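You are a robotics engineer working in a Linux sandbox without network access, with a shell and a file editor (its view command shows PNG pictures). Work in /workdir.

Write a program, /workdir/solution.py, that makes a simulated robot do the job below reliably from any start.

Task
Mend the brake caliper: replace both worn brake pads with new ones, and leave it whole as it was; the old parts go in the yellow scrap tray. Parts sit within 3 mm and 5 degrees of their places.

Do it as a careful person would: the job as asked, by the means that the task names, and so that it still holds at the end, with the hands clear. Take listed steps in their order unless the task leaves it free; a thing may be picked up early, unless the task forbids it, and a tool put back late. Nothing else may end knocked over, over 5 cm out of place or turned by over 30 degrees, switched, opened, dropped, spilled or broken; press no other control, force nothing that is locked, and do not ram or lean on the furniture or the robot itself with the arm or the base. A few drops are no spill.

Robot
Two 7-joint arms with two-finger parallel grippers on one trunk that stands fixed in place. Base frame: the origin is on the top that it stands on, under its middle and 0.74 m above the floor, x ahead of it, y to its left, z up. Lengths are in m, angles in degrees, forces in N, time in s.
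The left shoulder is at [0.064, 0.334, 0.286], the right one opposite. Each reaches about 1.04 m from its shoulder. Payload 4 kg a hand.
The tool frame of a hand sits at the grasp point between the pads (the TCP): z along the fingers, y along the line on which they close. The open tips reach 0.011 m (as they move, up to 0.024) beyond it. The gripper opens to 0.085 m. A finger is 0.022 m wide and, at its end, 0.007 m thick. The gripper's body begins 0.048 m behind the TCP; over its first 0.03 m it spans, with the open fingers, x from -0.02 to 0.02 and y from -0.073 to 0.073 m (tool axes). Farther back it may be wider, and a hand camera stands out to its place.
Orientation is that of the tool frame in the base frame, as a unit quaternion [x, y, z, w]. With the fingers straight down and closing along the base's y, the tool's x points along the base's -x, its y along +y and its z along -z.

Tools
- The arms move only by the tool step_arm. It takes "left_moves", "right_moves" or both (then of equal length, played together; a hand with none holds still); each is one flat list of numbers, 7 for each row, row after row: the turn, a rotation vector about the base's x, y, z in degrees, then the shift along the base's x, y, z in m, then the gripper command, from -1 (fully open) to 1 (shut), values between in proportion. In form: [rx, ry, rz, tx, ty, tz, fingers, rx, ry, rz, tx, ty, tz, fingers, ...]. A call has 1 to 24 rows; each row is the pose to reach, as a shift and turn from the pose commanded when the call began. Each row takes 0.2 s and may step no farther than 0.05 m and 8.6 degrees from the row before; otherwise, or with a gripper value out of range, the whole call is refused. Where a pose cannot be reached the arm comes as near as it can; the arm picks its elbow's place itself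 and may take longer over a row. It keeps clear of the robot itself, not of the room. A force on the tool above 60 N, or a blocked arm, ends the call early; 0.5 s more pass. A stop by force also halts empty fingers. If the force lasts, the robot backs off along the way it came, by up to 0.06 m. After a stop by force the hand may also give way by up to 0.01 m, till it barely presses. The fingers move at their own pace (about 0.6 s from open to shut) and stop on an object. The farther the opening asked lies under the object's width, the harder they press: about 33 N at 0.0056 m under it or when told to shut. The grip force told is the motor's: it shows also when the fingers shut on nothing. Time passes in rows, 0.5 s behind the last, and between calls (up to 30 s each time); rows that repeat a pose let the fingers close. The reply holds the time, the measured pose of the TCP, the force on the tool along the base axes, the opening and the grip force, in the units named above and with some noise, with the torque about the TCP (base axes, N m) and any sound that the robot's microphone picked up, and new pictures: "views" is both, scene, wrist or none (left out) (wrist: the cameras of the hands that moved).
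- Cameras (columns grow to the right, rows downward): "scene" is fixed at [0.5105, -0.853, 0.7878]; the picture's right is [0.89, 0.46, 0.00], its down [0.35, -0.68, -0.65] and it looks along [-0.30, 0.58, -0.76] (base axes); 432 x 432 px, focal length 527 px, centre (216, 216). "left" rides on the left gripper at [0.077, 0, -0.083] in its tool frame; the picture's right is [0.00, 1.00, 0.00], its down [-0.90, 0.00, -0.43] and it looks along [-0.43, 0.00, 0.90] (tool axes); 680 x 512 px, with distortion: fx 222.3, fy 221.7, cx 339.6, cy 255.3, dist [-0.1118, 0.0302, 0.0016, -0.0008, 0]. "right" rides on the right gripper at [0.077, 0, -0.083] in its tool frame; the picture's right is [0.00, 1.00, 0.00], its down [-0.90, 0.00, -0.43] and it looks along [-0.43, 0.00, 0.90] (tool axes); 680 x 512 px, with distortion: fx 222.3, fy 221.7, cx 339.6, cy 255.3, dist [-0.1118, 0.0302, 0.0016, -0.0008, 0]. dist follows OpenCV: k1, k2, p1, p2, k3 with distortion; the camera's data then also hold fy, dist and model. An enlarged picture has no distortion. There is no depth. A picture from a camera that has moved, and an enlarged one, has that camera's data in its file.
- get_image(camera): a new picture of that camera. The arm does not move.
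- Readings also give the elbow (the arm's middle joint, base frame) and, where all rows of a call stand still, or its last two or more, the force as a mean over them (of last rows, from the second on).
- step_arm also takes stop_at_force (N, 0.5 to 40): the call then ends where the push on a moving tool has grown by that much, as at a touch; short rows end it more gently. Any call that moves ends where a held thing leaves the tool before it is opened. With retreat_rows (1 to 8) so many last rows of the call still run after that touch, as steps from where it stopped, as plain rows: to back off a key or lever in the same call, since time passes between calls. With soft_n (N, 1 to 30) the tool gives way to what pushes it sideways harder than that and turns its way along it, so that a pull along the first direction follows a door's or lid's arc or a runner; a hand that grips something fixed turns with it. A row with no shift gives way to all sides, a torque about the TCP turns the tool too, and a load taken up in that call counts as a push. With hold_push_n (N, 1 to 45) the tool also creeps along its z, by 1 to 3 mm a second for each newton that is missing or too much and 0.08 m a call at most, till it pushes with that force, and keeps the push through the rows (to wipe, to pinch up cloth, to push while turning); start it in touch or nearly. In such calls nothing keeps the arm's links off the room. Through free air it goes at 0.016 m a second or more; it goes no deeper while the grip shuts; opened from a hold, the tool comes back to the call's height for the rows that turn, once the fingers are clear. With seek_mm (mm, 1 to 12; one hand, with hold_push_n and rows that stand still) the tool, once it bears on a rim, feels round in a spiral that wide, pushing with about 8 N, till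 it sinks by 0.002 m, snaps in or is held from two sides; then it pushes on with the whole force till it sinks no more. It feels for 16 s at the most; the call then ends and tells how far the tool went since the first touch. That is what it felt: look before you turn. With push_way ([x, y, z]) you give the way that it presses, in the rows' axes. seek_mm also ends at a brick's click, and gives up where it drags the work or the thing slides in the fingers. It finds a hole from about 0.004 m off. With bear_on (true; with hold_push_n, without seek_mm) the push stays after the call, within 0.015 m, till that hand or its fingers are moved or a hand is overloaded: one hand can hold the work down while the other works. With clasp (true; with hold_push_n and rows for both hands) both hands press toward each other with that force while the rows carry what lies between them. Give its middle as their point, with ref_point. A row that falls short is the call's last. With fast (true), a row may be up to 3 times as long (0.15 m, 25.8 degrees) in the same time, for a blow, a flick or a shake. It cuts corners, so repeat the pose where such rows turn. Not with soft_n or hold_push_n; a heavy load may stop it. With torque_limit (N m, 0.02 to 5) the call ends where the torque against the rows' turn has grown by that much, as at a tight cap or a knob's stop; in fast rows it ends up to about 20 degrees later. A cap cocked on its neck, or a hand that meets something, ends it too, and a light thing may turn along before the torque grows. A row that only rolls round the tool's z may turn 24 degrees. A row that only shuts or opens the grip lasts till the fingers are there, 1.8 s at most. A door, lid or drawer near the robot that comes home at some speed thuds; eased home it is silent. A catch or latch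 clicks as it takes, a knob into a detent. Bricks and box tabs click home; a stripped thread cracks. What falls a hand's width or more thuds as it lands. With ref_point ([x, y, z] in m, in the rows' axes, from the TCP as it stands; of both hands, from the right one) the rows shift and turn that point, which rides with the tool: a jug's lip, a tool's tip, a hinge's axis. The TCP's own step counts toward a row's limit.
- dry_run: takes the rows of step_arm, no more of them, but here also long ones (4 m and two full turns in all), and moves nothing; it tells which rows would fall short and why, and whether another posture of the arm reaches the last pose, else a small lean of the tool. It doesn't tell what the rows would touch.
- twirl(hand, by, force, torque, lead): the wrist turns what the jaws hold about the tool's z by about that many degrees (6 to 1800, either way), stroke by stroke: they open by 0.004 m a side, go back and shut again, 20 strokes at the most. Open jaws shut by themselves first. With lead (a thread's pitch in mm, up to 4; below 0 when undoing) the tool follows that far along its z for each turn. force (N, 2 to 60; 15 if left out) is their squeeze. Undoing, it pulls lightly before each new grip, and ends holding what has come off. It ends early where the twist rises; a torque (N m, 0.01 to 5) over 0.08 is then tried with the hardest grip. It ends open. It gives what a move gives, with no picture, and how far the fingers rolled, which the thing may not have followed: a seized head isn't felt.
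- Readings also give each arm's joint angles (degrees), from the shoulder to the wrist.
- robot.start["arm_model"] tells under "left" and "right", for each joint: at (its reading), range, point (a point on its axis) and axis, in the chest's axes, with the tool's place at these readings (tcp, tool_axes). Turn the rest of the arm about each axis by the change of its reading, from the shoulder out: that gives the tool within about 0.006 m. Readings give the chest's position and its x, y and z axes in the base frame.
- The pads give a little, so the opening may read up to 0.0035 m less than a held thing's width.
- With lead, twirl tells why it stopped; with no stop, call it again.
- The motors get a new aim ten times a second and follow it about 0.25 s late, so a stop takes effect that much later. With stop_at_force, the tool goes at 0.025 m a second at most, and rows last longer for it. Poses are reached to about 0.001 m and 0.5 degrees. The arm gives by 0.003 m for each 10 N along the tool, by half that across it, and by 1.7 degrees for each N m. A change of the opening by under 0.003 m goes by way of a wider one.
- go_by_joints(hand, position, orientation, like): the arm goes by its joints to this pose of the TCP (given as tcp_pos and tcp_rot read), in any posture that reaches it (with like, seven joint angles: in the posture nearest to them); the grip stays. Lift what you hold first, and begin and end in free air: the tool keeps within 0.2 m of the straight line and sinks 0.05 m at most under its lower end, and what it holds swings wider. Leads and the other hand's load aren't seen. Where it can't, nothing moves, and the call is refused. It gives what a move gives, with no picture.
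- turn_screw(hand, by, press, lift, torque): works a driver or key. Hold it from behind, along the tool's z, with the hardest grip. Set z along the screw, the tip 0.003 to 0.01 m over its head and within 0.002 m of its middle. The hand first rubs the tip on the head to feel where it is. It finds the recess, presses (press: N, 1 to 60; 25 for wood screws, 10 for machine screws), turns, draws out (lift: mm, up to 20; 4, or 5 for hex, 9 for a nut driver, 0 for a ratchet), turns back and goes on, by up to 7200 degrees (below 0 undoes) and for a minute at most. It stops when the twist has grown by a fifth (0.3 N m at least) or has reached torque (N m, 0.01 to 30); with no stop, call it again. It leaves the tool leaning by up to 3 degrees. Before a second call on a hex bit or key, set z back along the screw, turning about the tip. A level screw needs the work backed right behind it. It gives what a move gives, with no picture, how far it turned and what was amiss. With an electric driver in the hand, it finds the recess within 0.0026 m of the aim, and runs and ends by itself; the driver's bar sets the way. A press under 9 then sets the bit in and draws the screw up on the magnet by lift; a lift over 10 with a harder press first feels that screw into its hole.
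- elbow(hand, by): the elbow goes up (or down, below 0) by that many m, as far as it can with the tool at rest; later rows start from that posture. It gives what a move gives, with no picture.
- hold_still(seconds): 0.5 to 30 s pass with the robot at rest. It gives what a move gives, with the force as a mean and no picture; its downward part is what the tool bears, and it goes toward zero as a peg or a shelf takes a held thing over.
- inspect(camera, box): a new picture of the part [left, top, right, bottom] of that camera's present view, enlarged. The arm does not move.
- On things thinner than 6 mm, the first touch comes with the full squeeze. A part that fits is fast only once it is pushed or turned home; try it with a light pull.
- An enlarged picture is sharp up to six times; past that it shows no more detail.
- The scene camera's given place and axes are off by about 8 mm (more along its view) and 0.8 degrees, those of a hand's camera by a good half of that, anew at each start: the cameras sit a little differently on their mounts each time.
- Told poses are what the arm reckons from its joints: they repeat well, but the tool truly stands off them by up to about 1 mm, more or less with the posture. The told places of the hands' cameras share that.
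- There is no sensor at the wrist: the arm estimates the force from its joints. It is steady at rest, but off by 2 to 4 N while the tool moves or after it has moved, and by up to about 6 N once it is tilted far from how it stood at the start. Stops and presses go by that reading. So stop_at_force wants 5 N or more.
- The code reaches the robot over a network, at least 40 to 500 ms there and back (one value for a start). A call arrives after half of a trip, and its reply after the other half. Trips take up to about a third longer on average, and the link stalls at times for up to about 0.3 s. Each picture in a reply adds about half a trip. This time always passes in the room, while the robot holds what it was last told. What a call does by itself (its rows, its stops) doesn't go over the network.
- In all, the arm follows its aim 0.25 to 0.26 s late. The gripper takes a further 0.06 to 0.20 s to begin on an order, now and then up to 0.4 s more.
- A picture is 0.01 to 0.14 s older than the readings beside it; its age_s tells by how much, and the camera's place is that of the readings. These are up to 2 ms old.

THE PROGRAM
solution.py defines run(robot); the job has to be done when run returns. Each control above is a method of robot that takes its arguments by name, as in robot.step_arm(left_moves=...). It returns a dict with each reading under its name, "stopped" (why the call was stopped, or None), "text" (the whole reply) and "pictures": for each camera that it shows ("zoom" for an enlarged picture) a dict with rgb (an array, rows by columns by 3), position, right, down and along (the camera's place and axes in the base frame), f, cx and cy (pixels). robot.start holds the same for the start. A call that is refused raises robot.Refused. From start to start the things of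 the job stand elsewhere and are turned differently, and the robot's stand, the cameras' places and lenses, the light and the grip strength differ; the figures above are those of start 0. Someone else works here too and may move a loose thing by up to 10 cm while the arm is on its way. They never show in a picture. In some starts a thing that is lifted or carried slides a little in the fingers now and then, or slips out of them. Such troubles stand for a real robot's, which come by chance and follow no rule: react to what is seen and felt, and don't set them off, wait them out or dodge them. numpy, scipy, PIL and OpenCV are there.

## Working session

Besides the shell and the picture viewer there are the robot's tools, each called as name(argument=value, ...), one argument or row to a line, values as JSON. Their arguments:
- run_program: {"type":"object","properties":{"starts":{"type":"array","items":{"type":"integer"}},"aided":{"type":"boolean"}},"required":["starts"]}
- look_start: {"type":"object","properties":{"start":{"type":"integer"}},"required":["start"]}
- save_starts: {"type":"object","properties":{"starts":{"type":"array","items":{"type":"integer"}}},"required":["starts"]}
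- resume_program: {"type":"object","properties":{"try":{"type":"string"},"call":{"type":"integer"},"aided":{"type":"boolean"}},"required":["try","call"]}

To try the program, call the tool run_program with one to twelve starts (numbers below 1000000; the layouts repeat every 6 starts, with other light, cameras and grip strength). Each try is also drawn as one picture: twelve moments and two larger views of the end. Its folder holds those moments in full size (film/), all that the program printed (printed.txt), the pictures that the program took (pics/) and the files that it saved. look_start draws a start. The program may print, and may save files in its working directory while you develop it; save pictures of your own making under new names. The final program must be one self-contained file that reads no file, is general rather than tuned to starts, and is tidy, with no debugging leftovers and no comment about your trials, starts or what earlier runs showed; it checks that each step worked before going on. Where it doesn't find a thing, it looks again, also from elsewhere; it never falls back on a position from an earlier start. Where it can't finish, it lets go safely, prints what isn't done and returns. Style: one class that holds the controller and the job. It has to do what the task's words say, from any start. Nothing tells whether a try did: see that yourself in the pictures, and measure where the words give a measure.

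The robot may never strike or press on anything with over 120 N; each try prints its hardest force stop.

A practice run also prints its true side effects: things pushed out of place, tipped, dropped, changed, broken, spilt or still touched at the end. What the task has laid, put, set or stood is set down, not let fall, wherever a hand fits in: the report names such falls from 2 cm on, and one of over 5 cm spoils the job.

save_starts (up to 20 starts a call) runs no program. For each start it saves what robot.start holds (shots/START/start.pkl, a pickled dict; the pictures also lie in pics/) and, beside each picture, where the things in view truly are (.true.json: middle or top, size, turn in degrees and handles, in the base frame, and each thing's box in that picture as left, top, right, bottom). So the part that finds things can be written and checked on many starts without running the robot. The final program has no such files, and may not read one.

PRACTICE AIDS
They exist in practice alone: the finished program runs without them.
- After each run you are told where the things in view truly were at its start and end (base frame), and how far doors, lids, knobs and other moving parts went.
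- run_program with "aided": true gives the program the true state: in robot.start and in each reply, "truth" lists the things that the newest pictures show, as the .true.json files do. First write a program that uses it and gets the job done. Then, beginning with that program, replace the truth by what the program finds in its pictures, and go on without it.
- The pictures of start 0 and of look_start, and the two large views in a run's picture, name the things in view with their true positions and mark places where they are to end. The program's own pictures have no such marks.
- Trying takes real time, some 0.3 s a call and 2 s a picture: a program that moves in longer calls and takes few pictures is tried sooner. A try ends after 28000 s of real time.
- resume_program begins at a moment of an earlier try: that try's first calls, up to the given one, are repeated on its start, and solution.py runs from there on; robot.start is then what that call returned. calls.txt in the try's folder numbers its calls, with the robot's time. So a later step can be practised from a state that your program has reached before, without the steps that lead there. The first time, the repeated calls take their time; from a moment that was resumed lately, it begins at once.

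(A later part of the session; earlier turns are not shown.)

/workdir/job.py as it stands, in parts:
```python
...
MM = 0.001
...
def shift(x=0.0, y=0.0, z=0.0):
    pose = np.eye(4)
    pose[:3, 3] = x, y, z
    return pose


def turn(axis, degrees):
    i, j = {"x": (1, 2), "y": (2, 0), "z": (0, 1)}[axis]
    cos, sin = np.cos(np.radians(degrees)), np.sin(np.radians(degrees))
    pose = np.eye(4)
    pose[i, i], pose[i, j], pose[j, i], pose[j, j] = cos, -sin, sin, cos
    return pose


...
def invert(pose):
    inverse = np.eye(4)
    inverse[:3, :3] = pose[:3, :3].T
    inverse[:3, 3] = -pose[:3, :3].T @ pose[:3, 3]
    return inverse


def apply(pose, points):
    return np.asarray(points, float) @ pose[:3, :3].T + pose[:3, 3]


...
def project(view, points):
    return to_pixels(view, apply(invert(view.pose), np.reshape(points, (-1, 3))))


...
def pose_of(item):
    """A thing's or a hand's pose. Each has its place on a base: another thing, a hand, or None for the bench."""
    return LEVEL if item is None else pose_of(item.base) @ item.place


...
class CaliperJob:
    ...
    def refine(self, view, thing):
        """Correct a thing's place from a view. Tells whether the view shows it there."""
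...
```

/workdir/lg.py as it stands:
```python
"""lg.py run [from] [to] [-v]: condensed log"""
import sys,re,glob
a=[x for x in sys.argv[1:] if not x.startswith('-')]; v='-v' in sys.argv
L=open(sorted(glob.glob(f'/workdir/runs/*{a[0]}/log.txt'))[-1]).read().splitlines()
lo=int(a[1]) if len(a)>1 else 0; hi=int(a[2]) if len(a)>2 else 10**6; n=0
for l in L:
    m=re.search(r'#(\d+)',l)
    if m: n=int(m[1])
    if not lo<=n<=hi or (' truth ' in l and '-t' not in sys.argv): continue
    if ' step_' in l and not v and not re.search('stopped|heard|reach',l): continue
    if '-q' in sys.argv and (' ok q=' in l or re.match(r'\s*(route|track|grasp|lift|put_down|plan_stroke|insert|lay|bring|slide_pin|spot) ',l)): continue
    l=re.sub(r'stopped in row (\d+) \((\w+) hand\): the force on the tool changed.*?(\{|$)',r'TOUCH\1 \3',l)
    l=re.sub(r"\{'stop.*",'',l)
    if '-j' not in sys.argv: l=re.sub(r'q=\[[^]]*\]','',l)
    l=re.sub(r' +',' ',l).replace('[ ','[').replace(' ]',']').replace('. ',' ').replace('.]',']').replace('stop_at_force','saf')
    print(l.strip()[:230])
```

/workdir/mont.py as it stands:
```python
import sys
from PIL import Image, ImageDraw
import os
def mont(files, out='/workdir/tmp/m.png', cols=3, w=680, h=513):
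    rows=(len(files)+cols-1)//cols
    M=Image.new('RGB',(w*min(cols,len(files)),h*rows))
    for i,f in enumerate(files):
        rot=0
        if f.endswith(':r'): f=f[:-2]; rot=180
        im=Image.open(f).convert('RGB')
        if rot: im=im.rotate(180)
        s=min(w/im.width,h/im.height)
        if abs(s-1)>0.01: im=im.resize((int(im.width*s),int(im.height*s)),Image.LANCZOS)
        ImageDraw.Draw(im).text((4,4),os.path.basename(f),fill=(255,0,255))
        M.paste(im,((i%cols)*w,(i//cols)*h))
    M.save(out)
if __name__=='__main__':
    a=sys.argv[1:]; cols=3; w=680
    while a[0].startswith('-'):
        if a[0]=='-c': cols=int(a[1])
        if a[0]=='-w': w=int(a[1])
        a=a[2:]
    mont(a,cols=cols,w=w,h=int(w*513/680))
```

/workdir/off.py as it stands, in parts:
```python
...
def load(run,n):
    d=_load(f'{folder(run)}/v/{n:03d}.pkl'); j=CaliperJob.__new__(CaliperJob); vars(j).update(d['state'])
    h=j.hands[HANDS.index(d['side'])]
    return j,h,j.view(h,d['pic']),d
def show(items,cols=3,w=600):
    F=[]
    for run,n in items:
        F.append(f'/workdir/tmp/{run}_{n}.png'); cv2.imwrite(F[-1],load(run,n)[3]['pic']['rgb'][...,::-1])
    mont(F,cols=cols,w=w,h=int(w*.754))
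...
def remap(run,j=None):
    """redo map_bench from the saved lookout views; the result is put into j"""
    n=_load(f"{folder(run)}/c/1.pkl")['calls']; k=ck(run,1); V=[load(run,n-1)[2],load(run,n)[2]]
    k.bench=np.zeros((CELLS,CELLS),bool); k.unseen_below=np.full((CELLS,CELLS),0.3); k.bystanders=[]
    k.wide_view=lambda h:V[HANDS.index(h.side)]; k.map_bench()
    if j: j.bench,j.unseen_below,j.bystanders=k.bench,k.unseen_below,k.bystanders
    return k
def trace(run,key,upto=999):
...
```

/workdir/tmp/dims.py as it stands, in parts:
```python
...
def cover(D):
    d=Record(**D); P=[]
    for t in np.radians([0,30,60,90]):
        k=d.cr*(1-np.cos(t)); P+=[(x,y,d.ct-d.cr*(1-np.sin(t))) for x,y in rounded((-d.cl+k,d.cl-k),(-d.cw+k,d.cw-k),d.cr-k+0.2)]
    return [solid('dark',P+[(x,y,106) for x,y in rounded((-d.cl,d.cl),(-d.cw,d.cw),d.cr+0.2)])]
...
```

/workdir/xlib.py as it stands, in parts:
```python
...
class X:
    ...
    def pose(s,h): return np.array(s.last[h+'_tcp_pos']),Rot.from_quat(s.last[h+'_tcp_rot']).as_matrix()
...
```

```bash
cd /workdir && cat devtail.py off.py ev.py ed.py
```

```text
# ======================================================================= development harness
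import pickle as _pk, time as _tm, os as _os, traceback as _tb, gzip as _gz
np.set_printoptions(precision=1, suppress=True, linewidth=250)
_CFG = __CFG__
_LOG = None; _DEPTH = [0]; _N = [0]; _TRUTH = {}
def _six(T): return np.r_[T[:3, 3] * 1000, Rotation.from_matrix(T[:3, :3]).as_rotvec(degrees=True)]
def _log(*a): print('  ' * _DEPTH[0], *a, file=_LOG, flush=True)
class _Proxy:
    def __init__(s, r): s._r = r; s.start = r.start; s.Refused = r.Refused
    def __getattr__(s, name):
        f = getattr(s._r, name)
        def call(**kw):
            try: r = f(**kw)
            except s.Refused as e: _log('REFUSED', name, e); raise
            _N[0] += 1
            if r.get('time_s', 0) > _CFG.get('limit', 900): _log('!! time limit'); raise SystemExit
            if 'truth' in r: _TRUTH['last'] = r['truth']
            if name in ('inspect', 'get_image'):
                if _CFG.get('truth') and 'truth' in r:
                    _log(f'#{_N[0]} truth', [(t['name'].split()[0], *np.round(np.array(t['centre'])*1000).astype(int).tolist(), t['yaw'], t['tilt']) for t in r['truth'] if 'centre' in t and any(k in t['name'] for k in _CFG['truth'])])
                return r
            h = kw.get('hand') or ('left' if 'left_moves' in kw else 'right')
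            if name == 'dry_run': _log(f'#{_N[0]} dry', r['text'][:200]); return r
            ex = {k: v for k, v in r.items() if not k.startswith(('left_', 'right_', 'chest')) and k not in ('text', 'pictures', 'truth', 'time_s', 'stopped') and 'joints allow' not in k and not k.startswith(('stopped in','stops so'))}
            o = {k: v for k, v in kw.items() if not k.endswith('_moves') and k != 'hand'}
            _log(f"#{_N[0]} {name[:5]}{len(kw.get(h + '_moves', [])) // 7} {h[0]} t={r['time_s']} p={np.array(r[h + '_tcp_pos']) * 1000} F={r[h + '_wrist_force']} gap={r[h + '_finger_gap'] * 1000:.1f} q={[round(a) for a in r[h + '_joint angles']]}".replace(', ', ' '),
                 *[f'{k}={v}' for k, v in o.items()], (r['stopped'] or '')[:90], ex or '')
            return r
        return call
def _name(x):
    if isinstance(x, Record): return x.kind.name if hasattr(x, 'kind') else getattr(x, 'side', '')
    return ''
def _wrap(n):
    f = getattr(CaliperJob, n)
    def g(self, *a, **k):
        if n == 'route' and _CFG.get('routing'): return f(self, *a, **k)
        _log(n, *[_name(x) for x in a]); _DEPTH[0] += 1; t = _tm.process_time()
        if n == 'route': _CFG['routing'] = True
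        try: r = f(self, *a, **k)
        except (InterruptedError, RuntimeError) as e:
            if not hasattr(e, 'told'): e.told = True; _log('!!', type(e).__name__, e)
            raise
        finally: _DEPTH[0] -= 1; _CFG['routing'] = False
        t = _tm.process_time() - t
        if n == 'route' and r: _log('->', r.hand.side, f'w={r.grip.width*1e3:.0f} cost={r.grip.cost:.1f}', 'held' if a[1] is None else f'z={((a[1] @ r.grip.pose)[:3, 2] * 100).round()}', 'to', _name(r.site.base) or 'bench', (r.option.place[:3, 3] * 1e3).round(), 'up', (r.option.place[2, :3] * 100).round(), 'z', ((pose_of(r.site.base) @ r.option.place @ r.grip.pose)[:3, 2] * 100).round(), f'cpu {t:.0f}')
        elif n == 'route': _log('-> NO ROUTE', f'cpu {t:.0f}')
        elif n == 'plan_stroke': _log('->', r[0].side, (r[1].pose[:3, 3] * 1e3).round(), 'z', (r[1].pose[:3, 2] * 100).round(), f'cost={r[1].cost:.1f}', r[2], f'cpu {t:.0f}')
        elif n == 'spot' and not r or n in ('insert', 'lay') and not r: _log('->', n, r, f'cpu {t:.0f}')
        return r
    setattr(CaliperJob, n, g)
def _overlay(view, items, fn):
    im = np.clip(view.rgb[..., ::-1] ** 0.8 * 255, 0, 255).astype(np.uint8).copy()
    for solids, pose, others in items:
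        pts, px, n, col = visible_edges(view, solids, invert(view.pose) @ pose, others)
        if len(pts) < 1: continue
        off, w = find_edges(view, px, n, col, 4, 1)
        for p, o, k in zip(px, off, w):
            cv2.circle(im, tuple((p * 16).round().astype(int).tolist()), 16, (0, 255, 0) if k > 0.03 and abs(o) < 1.5 else (255, 0, 255), -1, cv2.LINE_AA, 4)
    cv2.imwrite(fn, im)
def _install():
    for n in 'route plan_stroke drag grasp lift put_down locate spot insert lay slide_pin bring'.split(): _wrap(n)
    g = globals(); fits = []
    fp, cm, rf, sp = fit_pose, colour_match, CaliperJob.refine, CaliperJob.spot
    def fit(view, solids, pose, spread, reach, others, pivot):
        r = fp(view, solids, pose, spread, reach, others, pivot); fits.append(Record(pose=r.pose, quality=r.quality, solids=solids, others=others, view=view, cm=g['_CM'])); return r
    def col(*a): g['_CM'] = cm(*a); return g['_CM']
    def refine(self, view, thing, *a, **k):
        before = pose_of(thing); n = len(fits); r = rf(self, view, thing, *a, **k); b = best_first(fits[n:])[0]
        _log(f"#{_N[0]} refine {thing.kind.name} {'ok' if r else 'FAIL'} q={b.quality:.2f} cm={b.cm:.2f} q0={fits[n].quality:.2f} d={_six(invert(before) @ b.pose)} place={_six(thing.place)}")
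        _overlay(view, [(b.solids, b.pose, b.others)], f"o/{_N[0]:03d}_{thing.kind.name.split()[0]}.jpg"); del fits[n:]; return r
    def spot(self, hand, thing, *a, **k):
        fits.clear(); t = _tm.process_time(); r = sp(self, hand, thing, *a, **k)
        if fits:
            b = best_first(fits)[0]
            _log(f'#{_N[0]}', 'found' if r else 'best', thing.kind.name, f'q={b.quality:.2f}', (apply(b.pose, middle_of(thing.kind.solids)) * 1e3).round(), 'up', (b.pose[2, :3] * 100).round(), _name(thing.base), f'cpu {_tm.process_time() - t:.0f}', 'TRUE', _true(thing.kind.name.split()[0]))
            _overlay(b.view, [(b.solids, pose_of(thing) if r else b.pose, b.others)], f"o/{_N[0]:03d}_found_{thing.kind.name.split()[0]}.jpg")
        return r
    vw = CaliperJob.view
    def view(self, hand, picture):
        state = {k: v for k, v in vars(self).items() if k != 'robot'}
        _save(f'v/{_N[0]:03d}.pkl', dict(state=state, step=_CFG.get('step'), side=hand.side, pic=picture, truth=_TRUTH.get('last'))); return vw(self, hand, picture)
    g['fit_pose'], g['colour_match'], CaliperJob.refine, CaliperJob.spot, CaliperJob.view = fit, col, refine, spot, view
def _true(key, truth=None):
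    return ' '.join(f"({' '.join(str(round(x * 1e3)) for x in t['centre'])} y{t['yaw']:.0f} t{t['tilt']})" for t in truth or _TRUTH.get('last') or [] if 'centre' in t and key in t['name'] and 'leaflet' not in t['name'])
_KINDS = ['CALIPER', 'BOARD', 'TRAY', 'COVER', 'PIN', 'WORN_PAD', 'NEW_PAD']
def _save(fn, obj):
    ids = {id(globals()[k]): k for k in _KINDS}
    for h in obj['state']['hands']: ids[id(h.lens['rgb'])] = 'RGB'
    class P(_pk.Pickler):
        def persistent_id(s, o): return ids.get(id(o))
    with _gz.open(fn, 'wb', 1) as f: P(f).dump(obj)
def _load(fn):
    class U(_pk.Unpickler):
        def persistent_load(s, k): return np.zeros((512, 680, 3), np.uint8) if k == 'RGB' else globals()[k]
    return U(_gz.open(fn) if open(fn, 'rb').read(1) == b'\x1f' else open(fn, 'rb')).load()
def run(robot):
    global _LOG
    _LOG = open('log.txt', 'w')
    for d in 'ovc': _os.makedirs(d, exist_ok=True)
    _install(); proxy = _Proxy(robot); first = 0
    if 'resume' not in _CFG: job = CaliperJob(proxy)
    else:
        c = _load(_CFG['resume']); job = CaliperJob.__new__(CaliperJob); vars(job).update(c['state']); job.robot = proxy
        first, _N[0] = c.get('step', _CFG.get('first')), c.get('calls') or int(_CFG['resume'][-7:-4]); job.note(proxy.hold_still(seconds=0.5))
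    def staged(i, label, f):
        def g(*a):
            _save(f'c/{i}.pkl', dict(state={k: v for k, v in vars(job).items() if k != 'robot'}, step=i, calls=_N[0]))
            _log(f'=== STEP {i} after call {_N[0]}: {label}')
            if i == _CFG.get('until'): raise SystemExit
            _CFG['step'] = i; f(*a)
        return g
    steps = [(l, staged(i, l, f)) for i, (l, f) in enumerate(job.steps())][first:]
    CaliperJob.steps = lambda self: steps
    if _CFG.get('hook'): exec(open(_CFG['hook']).read(), globals()); hook(job)
    try: job.run()
    except SystemExit: pass
    except Exception: _log(_tb.format_exc()); print(_tb.format_exc()[-600:])
"""offline access to saved views: j,hand,view,d = load('010_start9',132)"""
import sys,glob,time,os; sys.path.insert(0,'/workdir')
import devjob
from devjob import *
from devjob import _load,_six as six,_overlay as overlay
from mont import mont
def folder(run): return sorted(glob.glob(f'/workdir/runs/*{run}'))[-1]
def calls(run): return sorted(int(os.path.basename(f)[:-4]) for f in glob.glob(folder(run)+'/v/*.pkl'))
def load(run,n):
    d=_load(f'{folder(run)}/v/{n:03d}.pkl'); j=CaliperJob.__new__(CaliperJob); vars(j).update(d['state'])
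    h=j.hands[HANDS.index(d['side'])]
    return j,h,j.view(h,d['pic']),d
def show(items,cols=3,w=600):
    F=[]
    for run,n in items:
        F.append(f'/workdir/tmp/{run}_{n}.png'); cv2.imwrite(F[-1],load(run,n)[3]['pic']['rgb'][...,::-1])
    mont(F,cols=cols,w=w,h=int(w*.754))
def crop(run,n,name,pick=0,size=150,scale=2,pose=None,refine=True):
    """overlay of a thing after refit, cropped; returns file name"""
    j,h,v,d=load(run,n); j.active=h
    t=[t for t in j.things if t.kind.name==name][pick]
    if refine:
        if t.base and hasattr(t.base,'kind'): j.refine(v,t.base)
        ok=j.refine(v,t)
    P=pose_of(t) if pose is None else pose
    im=cv2.resize(np.clip(v.rgb[...,::-1]*255,0,255).astype(np.uint8),None,fx=scale,fy=scale,interpolation=cv2.INTER_CUBIC)
    pts,px,nn,col=visible_edges(v,t.kind.solids,invert(v.pose)@P,j.obstacles(h,t))
    off,w=find_edges(v,px,nn,col,4,1)
    for p,o,k in zip(px,off,w): cv2.circle(im,tuple((((p+.5)*scale-.5)*16).round().astype(int).tolist()),24,(0,255,0) if k>0.03 and abs(o)<1.5 else (255,0,255),-1,cv2.LINE_AA,4)
    c=((px.min(0)+px.max(0))/2*scale).astype(int); s=int(max(np.ptp(px,axis=0).max()/2+25,40)*scale)
    im=cv2.copyMakeBorder(im,s,s,s,s,0)[c[1]:c[1]+2*s,c[0]:c[0]+2*s]
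    f=f'/workdir/tmp/{run}_{n}.png'; cv2.imwrite(f,im); print(run,n,six(t.place)); return f
def ck(run,step):
    d=_load(f'{folder(run)}/c/{step}.pkl'); j=CaliperJob.__new__(CaliperJob); vars(j).update(d['state']); return j
def remap(run,j=None):
    """redo map_bench from the saved lookout views; the result is put into j"""
    n=_load(f"{folder(run)}/c/1.pkl")['calls']; k=ck(run,1); V=[load(run,n-1)[2],load(run,n)[2]]
    k.bench=np.zeros((CELLS,CELLS),bool); k.unseen_below=np.full((CELLS,CELLS),0.3); k.bystanders=[]
    k.wide_view=lambda h:V[HANDS.index(h.side)]; k.map_bench()
    if j: j.bench,j.unseen_below,j.bystanders=k.bench,k.unseen_below,k.bystanders
    return k
def trace(run,key,upto=999):
    last=None
    for n in calls(run):
        if n>upto: break
        c=_load(f"{folder(run)}/v/{n:03d}.pkl")
        p=[(*np.round(np.array(x['centre'])*1e3).astype(int).tolist(),x['yaw'],x['tilt']) for x in (c['truth'] or []) if key in x['name'] and 'centre' in x]
        if p:
            if p!=last: print(prev if last else '','->',n,'s',c['step'],p)
            last=p; prev=n
"""ev.py RUN [step]: compact event list"""
import sys,re,glob
f=glob.glob(f'/workdir/runs/*{sys.argv[1]}/log.txt')[-1]; n=0; st=0
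for l in open(f):
    m=re.search(r'#(\d+)',l); n=int(m[1]) if m else n
    m=re.search(r'=== STEP (\d)',l); st=m[1] if m else st
    if len(sys.argv)>2 and str(st) not in sys.argv[2]: continue
    l=re.sub(r'\s+',' ',l.strip()); l=re.sub(r'(\d)\.(?=[ \]])',r'\1',l); l=re.sub(r' cpu \d+','',l).replace('[ ','[').replace('-0 ','0 ').replace('InterruptedError the ','')
    if 'DROP' in l or '!!' in l or l.startswith('drag') or re.search(r'^-> (left|right) w.* z=',l) or re.search(r'-> (insert|lay)',l): print(n,l[:125])
    elif re.search('found (worn|new|cover)',l): print(l[:150])
def sub(f,*pairs):
    f='/workdir/'+f; s=open(f).read()
    for a,b in zip(pairs[::2],pairs[1::2]):
        assert s.count(a)==1,(s.count(a),a); s=s.replace(a,b)
    open(f,'w').write(s)
def func(f,name,new):
    """replace def/method `name` by the text new ('' deletes)"""
    import re
    f='/workdir/'+f; L=open(f).read().split('\n')
    i=next(k for k,l in enumerate(L) if re.match(r'( {4})?def '+name+r'\(',l)); ind=len(L[i])-len(L[i].lstrip())
    j=next((k for k in range(i+1,len(L)) if L[k].strip() and len(L[k])-len(L[k].lstrip())<=ind),len(L))
    if L[i-1].strip().startswith('@'): i-=1
    if new:
        while not L[j-1].strip(): j-=1
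    L[i:j]=new.strip('\n').split('\n') if new else []
    open(f,'w').write('\n'.join(L))
```

```bash
cd /workdir && python3 ev.py 031_start113 6 | head -20; echo; python3 ev.py 031_start116 6 | head -30; cat runs/031_start116/printed.txt | cut -c1-300; cat runs/031_start113/printed.txt | cut -c1-300
```

```text
517 -> left w=36 cost=0.4 z=[-14 31 -94] to caliper [0 0 106] up [0 0 100] z [5 34 -94]
530 -> insert False
530 ** DROP cover from [204.1 249.9 158.4]
533 !! cover keeps slipping out of the fingers
#547 found cover q=0.93 [325 215 14] up [6 0 100] TRUE (324 214 10 y-82 t180)
548 -> left w=36 cost=0.4 z=[-5 34 -94] to caliper [0 0 106] up [0 0 100] z [5 34 -94]
562 -> insert False
563 !! cover does not go into its place
566 -> insert False
567 !! cover does not go into its place
570 -> insert False
571 !! cover does not go into its place
582 -> left w=36 cost=0.4 z=[-30 -17 -94] to caliper [0 0 106] up [0 0 100] z [5 34 -94]
596 -> insert False
597 !! cover does not go into its place
600 -> insert False
601 !! cover does not go into its place
611 -> left w=36 cost=1.9 z=[-25 43 -87] to caliper [0 0 106] up [0 0 100] z [7 50 -86]
624 -> insert False
625 !! cover does not go into its place

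391 -> left w=36 cost=0.4 z=[-15 39 -91] to caliper [0 0 106] up [0 0 100] z [-16 39 -91]
402 ** DROP cover from [204.9 278.8 177.2]
405 !! cover keeps slipping out of the fingers
#413 found cover q=0.93 [207 274 119] up [-7 1 100] TRUE (207 274 119 y-69 t5)
414 -> left w=36 cost=0.0 z=[-11 31 -94] to caliper [0 0 106] up [0 0 100] z [-10 24 -97]
501 -> insert False
502 !! cover does not go into its place
502 !! RuntimeError there is nowhere to put the cover down
502 !! RuntimeError there is nowhere to put the cover down
Stopped, as there is nowhere to put the cover down. Not done: put the cover back on; check the scrap tray.
The hands are not clear, as there is nowhere to put the cover down.
Stopped, as the cover does not go into its place. Not done: put the cover back on; check the scrap tray.
```

```bash
cd /workdir && python3 lg.py 031_start113 515 565 -v 2>/dev/null | cut -c1-210 | head -90
```

```text
#515 hold_0 r t=1000.7 p=[359.6 -249.1 470] F=[1.5 1.1 -3.7] gap=85.2 seconds=0.5
#516 refine caliper ok q=0.83 cm=0.88 q0=0.83 d=[1.4 0.8 0.4 0.3 -0.1 -0] place=[204.5 249.2 0.3 0.2 -0.2 -98.3]
#517 refine pin ok q=0.85 cm=0.87 q0=0.85 d=[-0 0.3 0 -0 0 -1.2] place=[21.4 -30 98 0 0 0.7]
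=== STEP 6 after call 517: put the cover back on
bring cover
route cover
-> left w=36 cost=0.4 z=[-14 31 -94] to caliper [0 0 106] up [0 0 100] z [5 34 -94] cpu 0
grasp left cover
#518 step_8 l t=1006.1 p=[53 156.3 62.1] F=[-1.1 -0.8 0.6] gap=45.2
#519 step_1 l t=1007.0 p=[53.3 156.1 62.4] F=[-1.3 -0.8 0.2] gap=45.2
#520 refine cover ok q=0.89 cm=0.99 q0=0.89 d=[0.8 1.3 1.5 0.2 -1.3 0.1] place=[47 172.1 1.5 -0.5 -1.3 -65.2]
#521 step_5 l t=1009.3 p=[52.3 160.1 49.1] F=[-2.7 -1.0 1.4] gap=44.8 saf=10
#522 refine cover ok q=0.86 cm=0.99 q0=0.86 d=[-0.2 0.1 -0.1 -0.3 -0 -0.1] place=[47.3 171.7 0 -0 0 -65.3]
#523 step_6 l t=1011.8 p=[49.3 165.4 29.4] F=[-0.7 0.1 0.4] gap=45.2 saf=10
#524 step_1 l t=1013.8 p=[49.2 165.4 29.5] F=[-0.2 0.0 0.6] gap=36.0
lift left cover
#525 step_15 l t=1017.5 p=[49.8 165.1 98.7] F=[-1.2 -1.2 0.0] gap=36.0 saf=25
#526 refine cover ok q=0.90 cm=1.00 q0=0.90 d=[-1.8 -1.3 0.6 -0.6 -0.4 0.4] place=[2 0.3 30 176.6 -0.3 -31.7]
route cover
-> left w=36 cost=0.4 held to caliper [0 0 106] up [0 0 100] z [6 34 -94] cpu 0
put_down left cover
#527 step_2 l t=1019.0 p=[49.4 165.8 138.8] F=[-1.8 -0.1 0.8] gap=36.0
#528 step_5 l t=1020.9 p=[202.8 240.9 205.6] F=[-1.8 -0.7 0.4] gap=36.0
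#529 refine cover ok q=0.95 cm=0.99 q0=0.95 d=[-0.1 -0 -0.1 -0.1 -0.2 0] place=[1.9 0.3 30.2 176.5 -0.3 -31.9]
#529 refine caliper ok q=0.90 cm=0.96 q0=0.90 d=[-1.9 -1.4 0 -0.3 0.3 0.1] place=[203.4 251.4 0.4 0.2 0.2 -98.2]
insert left cover
#530 step_16 l t=1025.2 p=[202.8 241.6 149.6] F=[-0.6 -0.7 2.9] gap=36.0 saf=15 TOUCH14
-> insert False cpu 0
** DROP cover from [204.1 249.9 158.4]
#531 step_9 l t=1027.6 p=[202.3 241.1 181] F=[-0.9 0.6 0.7] gap=40.8
#532 step_1 l t=1028.9 p=[202.4 241 182.1] F=[-1.2 0.7 0.6] gap=0.0
#533 step_1 l t=1030.2 p=[202.3 241 182] F=[-1.6 0.4 0.9] gap=30.0
!! InterruptedError the cover keeps slipping out of the fingers
locate caliper
#534 step_6 l t=1032.1 p=[165.4 255.4 297.1] F=[-0.2 0.0 1.2] gap=30.0
#535 hold_0 r t=1033.2 p=[359.6 -249.1 470] F=[2.0 -0.1 -2.3] gap=85.2 seconds=0.5
#536 refine caliper ok q=0.93 cm=0.97 q0=0.93 d=[2.3 1.4 0.4 0.2 -0.4 -0] place=[204.5 248.9 0.7 0 -0.2 -98.2]
locate cover
#537 step_3 l t=1035.2 p=[180.9 272.8 186.3] F=[-2.2 -1.1 1.9] gap=30.0
#538 hold_0 r t=1036.4 p=[359.6 -249.1 470] F=[-0.3 0.6 -2.0] gap=85.2 seconds=0.5
#539 refine cover FAIL q=0.00 cm=0.00 q0=0.00 d=[0 0 0 -0 -0 0] place=[203.8 249.6 0.2 0 -0.4 -98.6]
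spot left cover
-> spot False cpu 12
#542 best cover q=0.88 [304 210 70] up [97 16 16] cpu 12 TRUE (324 214 10 y-82 t180)
#543 step_9 l t=1051.8 p=[193.4 292.3 181.9] F=[0.5 -2.6 -0.7] gap=30.0
#544 hold_0 r t=1052.9 p=[359.6 -249 470] F=[2.1 1.0 -2.3] gap=85.2 seconds=0.5
#545 refine cover FAIL q=0.00 cm=0.00 q0=0.00 d=[0 0 0 -0 -0 0] place=[203.8 249.6 0.2 0 -0.4 -98.6]
spot left cover
#547 found cover q=0.93 [325 215 14] up [6 0 100] cpu 6 TRUE (324 214 10 y-82 t180)
#548 refine cover ok q=0.95 cm=0.99 q0=0.95 d=[0.1 0.1 -0.2 0.2 -0.2 0] place=[325.3 213.4 0 -0 0 -82.2]
bring cover
route cover
-> left w=36 cost=0.4 z=[-5 34 -94] to caliper [0 0 106] up [0 0 100] z [5 34 -94] cpu 0
grasp left cover
#549 step_2 l t=1062.1 p=[192.9 292.4 222.2] F=[1.6 -0.9 -0.5] gap=44.8
#550 step_15 l t=1065.7 p=[327.5 193.9 101.2] F=[-1.1 -0.2 1.4] gap=44.8
#551 step_8 l t=1068.0 p=[328.3 195.5 62.4] F=[-1.1 -1.5 0.7] gap=44.8 saf=15
#552 step_1 l t=1068.9 p=[328.4 195.4 62.6] F=[-1.2 -1.2 0.8] gap=44.8
#553 refine cover ok q=0.73 cm=1.00 q0=0.72 d=[-1 -1.6 1.3 -0 0 -0.1] place=[323.6 214.2 0 -0 0 -82.3]
#554 step_6 l t=1071.3 p=[325.4 201.2 47.9] F=[-1.4 -0.3 0.8] gap=44.8 saf=10
#555 refine cover ok q=0.76 cm=1.00 q0=0.76 d=[-0.1 -0.1 1.6 -0.5 0.8 0] place=[323.6 214.1 0 -0 0 -82.2]
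#556 step_5 l t=1073.6 p=[324.4 207.1 28.9] F=[-0.8 -0.2 2.6] gap=44.8 saf=10
#557 step_1 l t=1075.3 p=[324.3 206.9 28.9] F=[-0.9 -0.4 2.2] gap=36.0
lift left cover
#558 step_15 l t=1079.0 p=[324.4 207.4 99.1] F=[-0.7 -1.6 0.6] gap=36.0 saf=25
#559 refine cover ok q=0.99 cm=1.00 q0=0.99 d=[0.8 -0.1 1.2 0 2 -0] place=[-3.5 -0.1 28.2 -0.1 162.1 0.5]
route cover
-> left w=36 cost=0.4 held to caliper [0 0 106] up [0 0 100] z [5 30 -95] cpu 0
put_down left cover
#560 step_5 l t=1081.1 p=[203.3 244.1 204] F=[-0.1 -1.3 1.1] gap=36.0
#561 refine cover ok q=0.98 cm=0.99 q0=0.98 d=[-0.2 0.1 0.2 0.3 -0.3 0.1] place=[-3.3 0 28.1 0.1 161.8 0.1]
#561 refine caliper ok q=0.95 cm=0.96 q0=0.95 d=[-2 -0.4 0.5 -0.2 0.1 -0.1] place=[204.4 250.9 1.3 0 -0 -98.3]
insert left cover
#562 step_16 l t=1085.4 p=[203.7 243.9 149.4] F=[-1.0 -1.8 1.5] gap=36.0 saf=15 TOUCH14
-> insert False cpu 0
#563 step_12 l t=1088.6 p=[203.7 243.7 204.4] F=[-0.4 -1.3 0.5] gap=36.0 saf=25
!! InterruptedError the cover does not go into its place
bring cover
route cover
-> left w=36 cost=0.4 held to caliper [0 0 106] up [0 0 100] z [5 31 -95] cpu 0
put_down left cover
#564 step_1 l t=1089.5 p=[203.1 245.8 204.7] F=[0.0 -0.2 0.1] gap=36.0 saf=15
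#565 refine cover ok q=0.95 cm=1.00 q0=0.95 d=[0.6 -0.2 -1.3 -0.4 -2.1 0.1] place=[-4.2 -0.1 29.2 0.2 159.6 0.6]
#565 refine caliper ok q=0.96 cm=0.93 q0=0.96 d=[-0.3 -0.5 0 0 -0 0.2] place=[204 251.3 1.3 0 -0 -98.1]
insert left cover
```

```bash
cd /workdir && python3 ev.py 031_start113 1 | head -20; grep -n "def cover_pose" -A32 src/20_vision.py; python3 - <<E 2>/dev/null
from off import *
trace('031_start113','cover',560)
E
```

```text
27 -> left w=36 cost=0.4 z=[7 50 -87] to bench [60 160 0] up [0 0 100] z [-25 43 -87]
39 ** DROP cover from [117.3 199.6 137.8]
42 !! cover keeps slipping out of the fingers
#50 found cover q=0.86 [46 172 7] up [2 -7 -100] TRUE (47 172 10 y-65 t180)
292:def cover_pose(view, pose, before):
293-    """Of the cover's poses with one outline, that with its ends as before and its open side where the picture shows it.
294-
295-    That side has a dark hollow inside a lighter rim all round. None if neither broad side shows.
296-    """
297-    pose = pose @ turn("z", 180 * (pose[:3, 0] @ before[:3, 0] < 0))
298-    poses = [pose, pose @ shift(z=0.02) @ turn("x", 180)]
299-    facing, averted = sorted(poses, key=lambda each: apply(invert(each), view.pose[:3, 3])[2])
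300-    eye = apply(invert(facing), view.pose[:3, 3])
301-    if -eye[2] < 0.2 * np.linalg.norm(eye):
302-        return None
303-    inset, along = np.meshgrid(np.arange(1, 5, 0.5), np.linspace(-0.7, 0.7, 8))
304-    rims = np.array([np.dstack([x, y, 0 * x]) for s in (1, -1)
305-                     for x, y in ((39.5 * along, s * (18 - inset)), (s * (39.5 - inset), 18 * along))])
306-    light = sample(view.rgb, project(view, apply(facing, rims * MM))[None]).reshape(rims.shape).mean(axis=(1, 3))
307-    dimming = np.sort(light[:, 3:].min(axis=1) / (light[:, :3].max(axis=1) + 1e-6))
308-    return facing if dimming[2:].mean() < 0.83 else averted
309-
310-
311-def blobs(view, colour, others):
312-    """Patches of a colour that known things do not explain: the middle of each and the level under it."""
313-    rgb = cv2.blur(view.rgb, (3, 3))[::2, ::2]
314-    alike = likeness(rgb, colour)
315-    rows, columns = np.nonzero(alike > 0.5)
316-    if not len(rows):
317-        return []
318-    rays = to_rays(view, 2.0 * np.column_stack([columns, rows]))
319-    fall = np.maximum(-rays @ view.pose[2, :3], 1e-3)
320-    scene = scene_in_camera(view, [], None, others)
321-    depth, index, _ = cast(scene, rays)
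322-    depth = np.minimum(depth, view.pose[2, 3] / fall)
323-    behind = np.array([part.colour or "mirror" for part, _ in scene] + ["green"])[index]
324-    behind[(index >= 0) & (index < len(view.screens))] = "mirror"
 -> 7 s 0 [(204, 250, 116, -98.0, 0)]
34 -> 38 s 1 [(204, 250, 186, -98.0, 0)]
38 -> 45 s 1 [(47, 172, 10, -65.0, 180)]
522 -> 526 s 6 [(47, 172, 79, -65.0, 180)]
526 -> 529 s 6 [(204, 248, 186, -98.0, 179)]
529 -> 536 s 6 [(324, 214, 10, -82.0, 180)]
555 -> 559 s 6 [(324, 214, 80, -82.0, 180)]
```

```bash
cd /workdir && python3 lg.py 031_start113 42 62 -v 2>/dev/null | cut -c1-210 | head -60; grep -n "def settled" -A22 src/20_vision.py
```

```text
#42 step_1 l t=72.8 p=[103.5 181.4 140.6] F=[-0.4 0.6 0.3] gap=30.0
!! InterruptedError the cover keeps slipping out of the fingers
locate caliper
#43 step_5 l t=74.5 p=[136.7 227.4 289] F=[0.7 0.4 1.1] gap=30.0
#44 hold_0 r t=75.6 p=[359.6 -249.2 470] F=[-0.5 0.4 -0.6] gap=85.2 seconds=0.5
#45 refine caliper ok q=0.93 cm=0.95 q0=0.93 d=[1.3 1.7 0.8 0.3 -0.1 -0] place=[205 249.1 0.7 0.1 -0.3 -98.3]
locate cover
#46 step_4 l t=78.0 p=[74.4 211.3 188.4] F=[0.7 -0.2 1.5] gap=30.0
#47 hold_0 r t=79.2 p=[359.6 -249.1 470] F=[-0.7 -0.4 -0.8] gap=85.2 seconds=0.5
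#48 refine cover FAIL q=0.05 cm=0.06 q0=0.05 d=[1.4 -14.5 0.3 1.1 0.1 0.9] place=[97.5 187.6 2.3 -4.3 0.2 -57.2]
spot left cover
#50 found cover q=0.86 [46 172 7] up [2 -7 -100] cpu 10 TRUE (47 172 10 y-65 t180)
#51 refine cover ok q=0.82 cm=0.99 q0=0.82 d=[0.8 0.1 3.5 -2.9 0 0.5] place=[46.3 171.4 0 -0 0 -64.8]
=== STEP 2 after call 51: draw the pins
slide_pin pin
plan_stroke pin
-> left [0 -12 16] z [-0 -50 -87] cost=1.0 0.0316 cpu 1
grasp left pin
#52 step_6 l t=93.2 p=[184.1 274 183.5] F=[0.0 -1.5 -0.2] gap=20.0
#53 step_8 l t=95.5 p=[183.2 273.5 145] F=[1.4 -0.2 1.4] gap=20.0 saf=15
#54 step_1 l t=96.3 p=[183.2 273.5 145.2] F=[1.0 0.0 1.3] gap=20.0
#55 refine caliper ok q=0.75 cm=0.80 q0=0.75 d=[-0.6 -1 0.2 -0.1 0 -0] place=[204.1 249.9 0.9 0.1 -0.2 -98.3]
#55 refine pin FAIL q=0.00 cm=0.60 q0=0.00 d=[0 0 0 0 0 0] place=[-21 -30 98 0 0 0]
#56 step_6 l t=99.1 p=[174.4 275.7 131.1] F=[-1.0 -0.6 1.6] gap=20.0 saf=10
#57 refine caliper ok q=0.72 cm=0.70 q0=0.72 d=[-0 -0.2 -0.1 0 -0 -0.1] place=[203.9 250 0.7 0.1 -0.2 -98.4]
#57 refine pin FAIL q=0.00 cm=0.50 q0=0.00 d=[0 0 0 0 0 0] place=[-21 -30 98 0 0 0]
#58 step_5 l t=101.6 p=[165.2 276.5 114.7] F=[-0.5 -0.2 1.4] gap=20.0 saf=10
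#59 step_1 l t=103.1 p=[165.3 276.4 114.6] F=[-0.1 -0.7 1.9] gap=11.2
#60 step_1 l t=103.9 p=[165.3 276.5 114.6] F=[0.0 -0.7 1.7] gap=11.2 saf=15
#61 step_22 l t=109.0 p=[134.4 281.2 114.4] F=[-2.1 0.5 0.6] gap=11.2 saf=8
#62 step_1 l t=110.3 p=[134.4 281.2 114.4] F=[-2.1 0.4 0.6] gap=20.0
277:def settled(view, solids, fit, others):
278-    """A loose part's fit, laid flat on what is under it unless the picture shows that it lies higher or aslant."""
279-    middle = apply(fit.pose, middle_of(solids))
280-    level = level_under(middle + 0.015 * UP, others)
281-    upright = max([*fit.pose[:3, :3].T, *-fit.pose[:3, :3].T], key=lambda axis: axis[2])
282-    attitude = displaced(fit.pose, 0, Rotation.align_vectors([UP], [upright])[0].as_rotvec(degrees=True))
283-    height = apply(resting(solids, attitude, level=level), middle_of(solids))[2]
284-    pivot = shift(*on_level(view, project(view, middle), height)[0])
285-    pose = resting(solids, attitude, *pivot[:2, 3], level)
286-    flat = fit_pose(view, solids, pose, (0.005, 0.005, 0.001, 0, 0, 4), 0.005, others, invert(pose) @ pivot)
287-    flat.pose = resting(solids, flat.pose, *apply(flat.pose, middle_of(solids))[:2], level)
288-    needed = fit.quality - 0.07 if middle[2] > height else GOOD_FIT
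289-    return flat if upright[2] > 0.97 and flat.quality > needed else fit
290-
291-
292-def cover_pose(view, pose, before):
293-    """Of the cover's poses with one outline, that with its ends as before and its open side where the picture shows it.
294-
295-    That side has a dark hollow inside a lighter rim all round. None if neither broad side shows.
296-    """
297-    pose = pose @ turn("z", 180 * (pose[:3, 0] @ before[:3, 0] < 0))
298-    poses = [pose, pose @ shift(z=0.02) @ turn("x", 180)]
299-    facing, averted = sorted(poses, key=lambda each: apply(invert(each), view.pose[:3, 3])[2])
```

```bash
cd /workdir && python3 - <<E 2>/dev/null
from off import *
show([('031_start113',50),('031_start113',51),('031_start113',520),('031_start113',547),('031_start113',548),('031_start113',559)])
E
```

```text
(no output)
```

View /workdir/tmp/m.png

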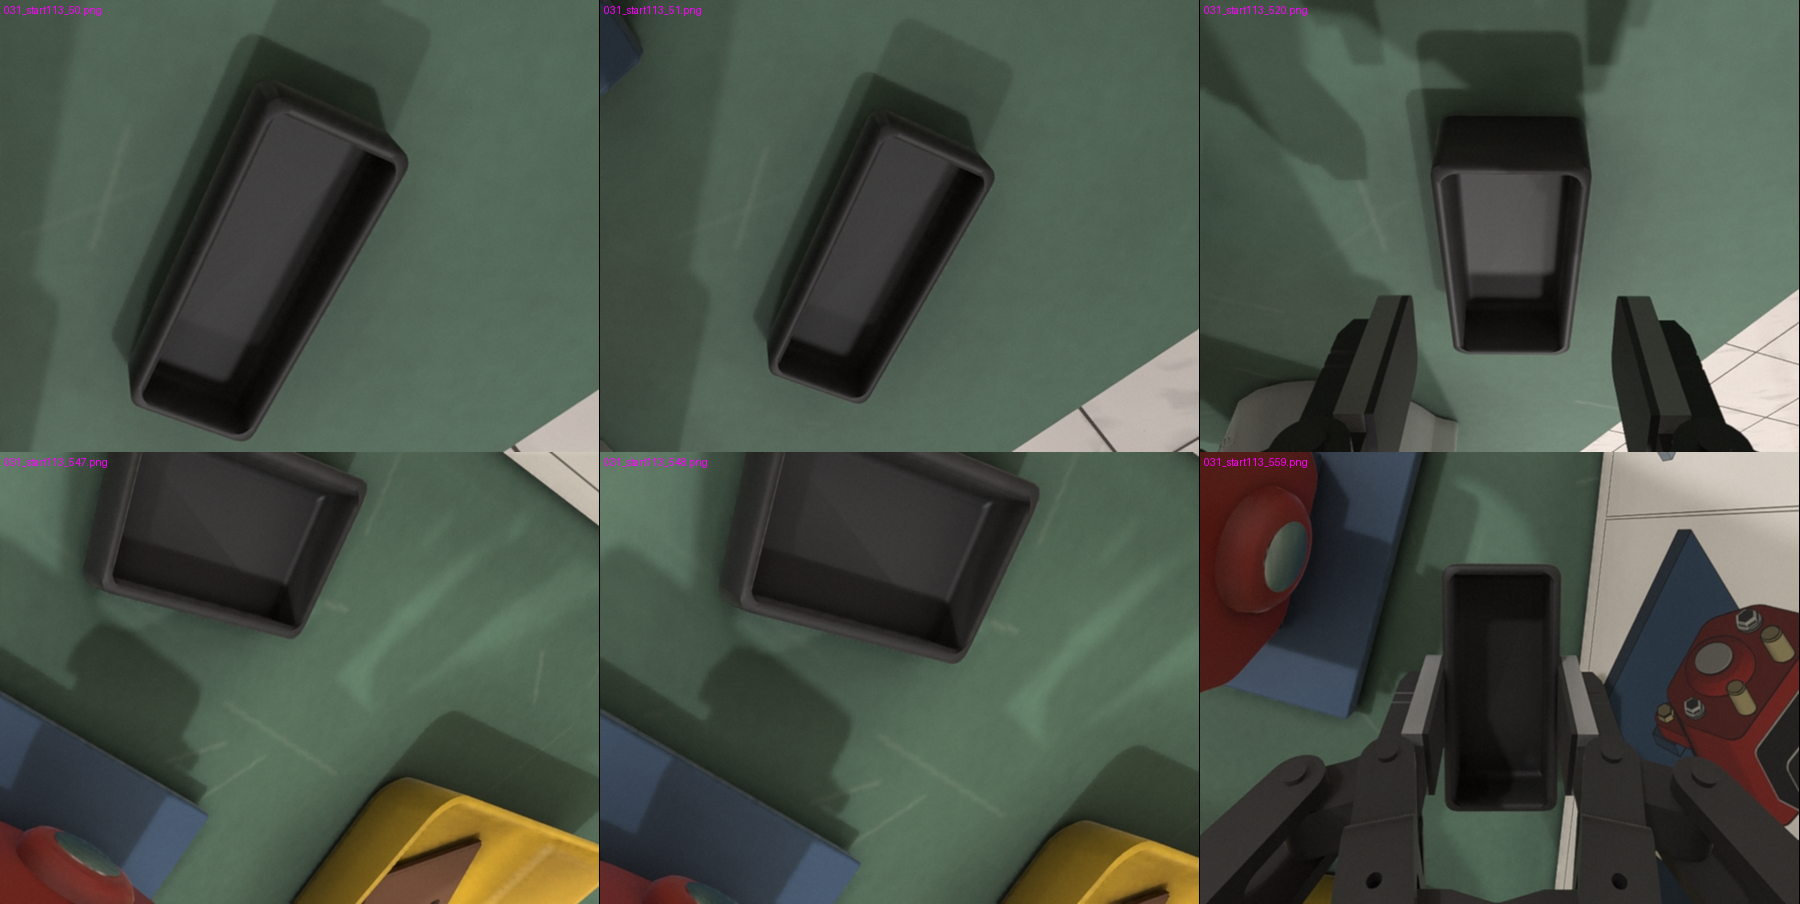

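```bash
cd /workdir && cat > tmp/cov.py <<'E'
from off import *
import re,pickle
out=[]
for f in sorted(glob.glob('/workdir/runs/0[23]*/log.txt')):
    run=f.split('/')[-2]
    if run<'025': continue
    ns=[int(m[1]) for m in re.finditer(r'#(\d+) (?:refine cover ok|found cover)',open(f).read())]
    if len(ns)>22: ns=ns[:14]+ns[14::max(1,len(ns)//12)]
    for n in ns:
        try: j,h,v,d=load(run,n)
        except Exception as e: continue
        if not hasattr(j,'bystanders'): j.bystanders=[]
        tr=[t for t in d['truth'] or [] if 'cover' in t['name'] and 'centre' in t]
        if not tr: continue
        j.active=h
        if not j.refine(v,j.cover): continue
        P=pose_of(j.cover); poses=[P,P@shift(z=.02)@turn('x',180)]
        facing,av=sorted(poses,key=lambda e:apply(invert(e),v.pose[:3,3])[2])
        eye=apply(invert(facing),v.pose[:3,3]); c=-eye[2]/np.linalg.norm(eye)
        X,Y=np.meshgrid(np.arange(-44,44.1,.25),np.arange(-22,22.1,.25))
        pts=apply(facing,np.dstack([X,Y,0*X]).reshape(-1,3)*MM)
        px=project(v,pts).reshape(*X.shape,2)
        im=cv2.remap(v.rgb.astype(np.float32),px[...,0].astype(np.float32),px[...,1].astype(np.float32),cv2.INTER_LINEAR)
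        out.append(dict(run=run,n=n,tilt=tr[0]['tilt'],c=c,im=im,eye=eye,held=bool(j.cover.grip),seat=j.cover.seat is not None,up=facing[2,2]))
pickle.dump(out,open('/workdir/tmp/cov.pkl','wb')); print(len(out), sum(o['tilt']>120 for o in out), sum(60<o['tilt']<120 for o in out))
E
time python3 - < tmp/cov.py 2>&1 | tail -5
```

```text
416 36 14
real	2m29.328s
user	3m15.273s
sys	0m1.682s
```

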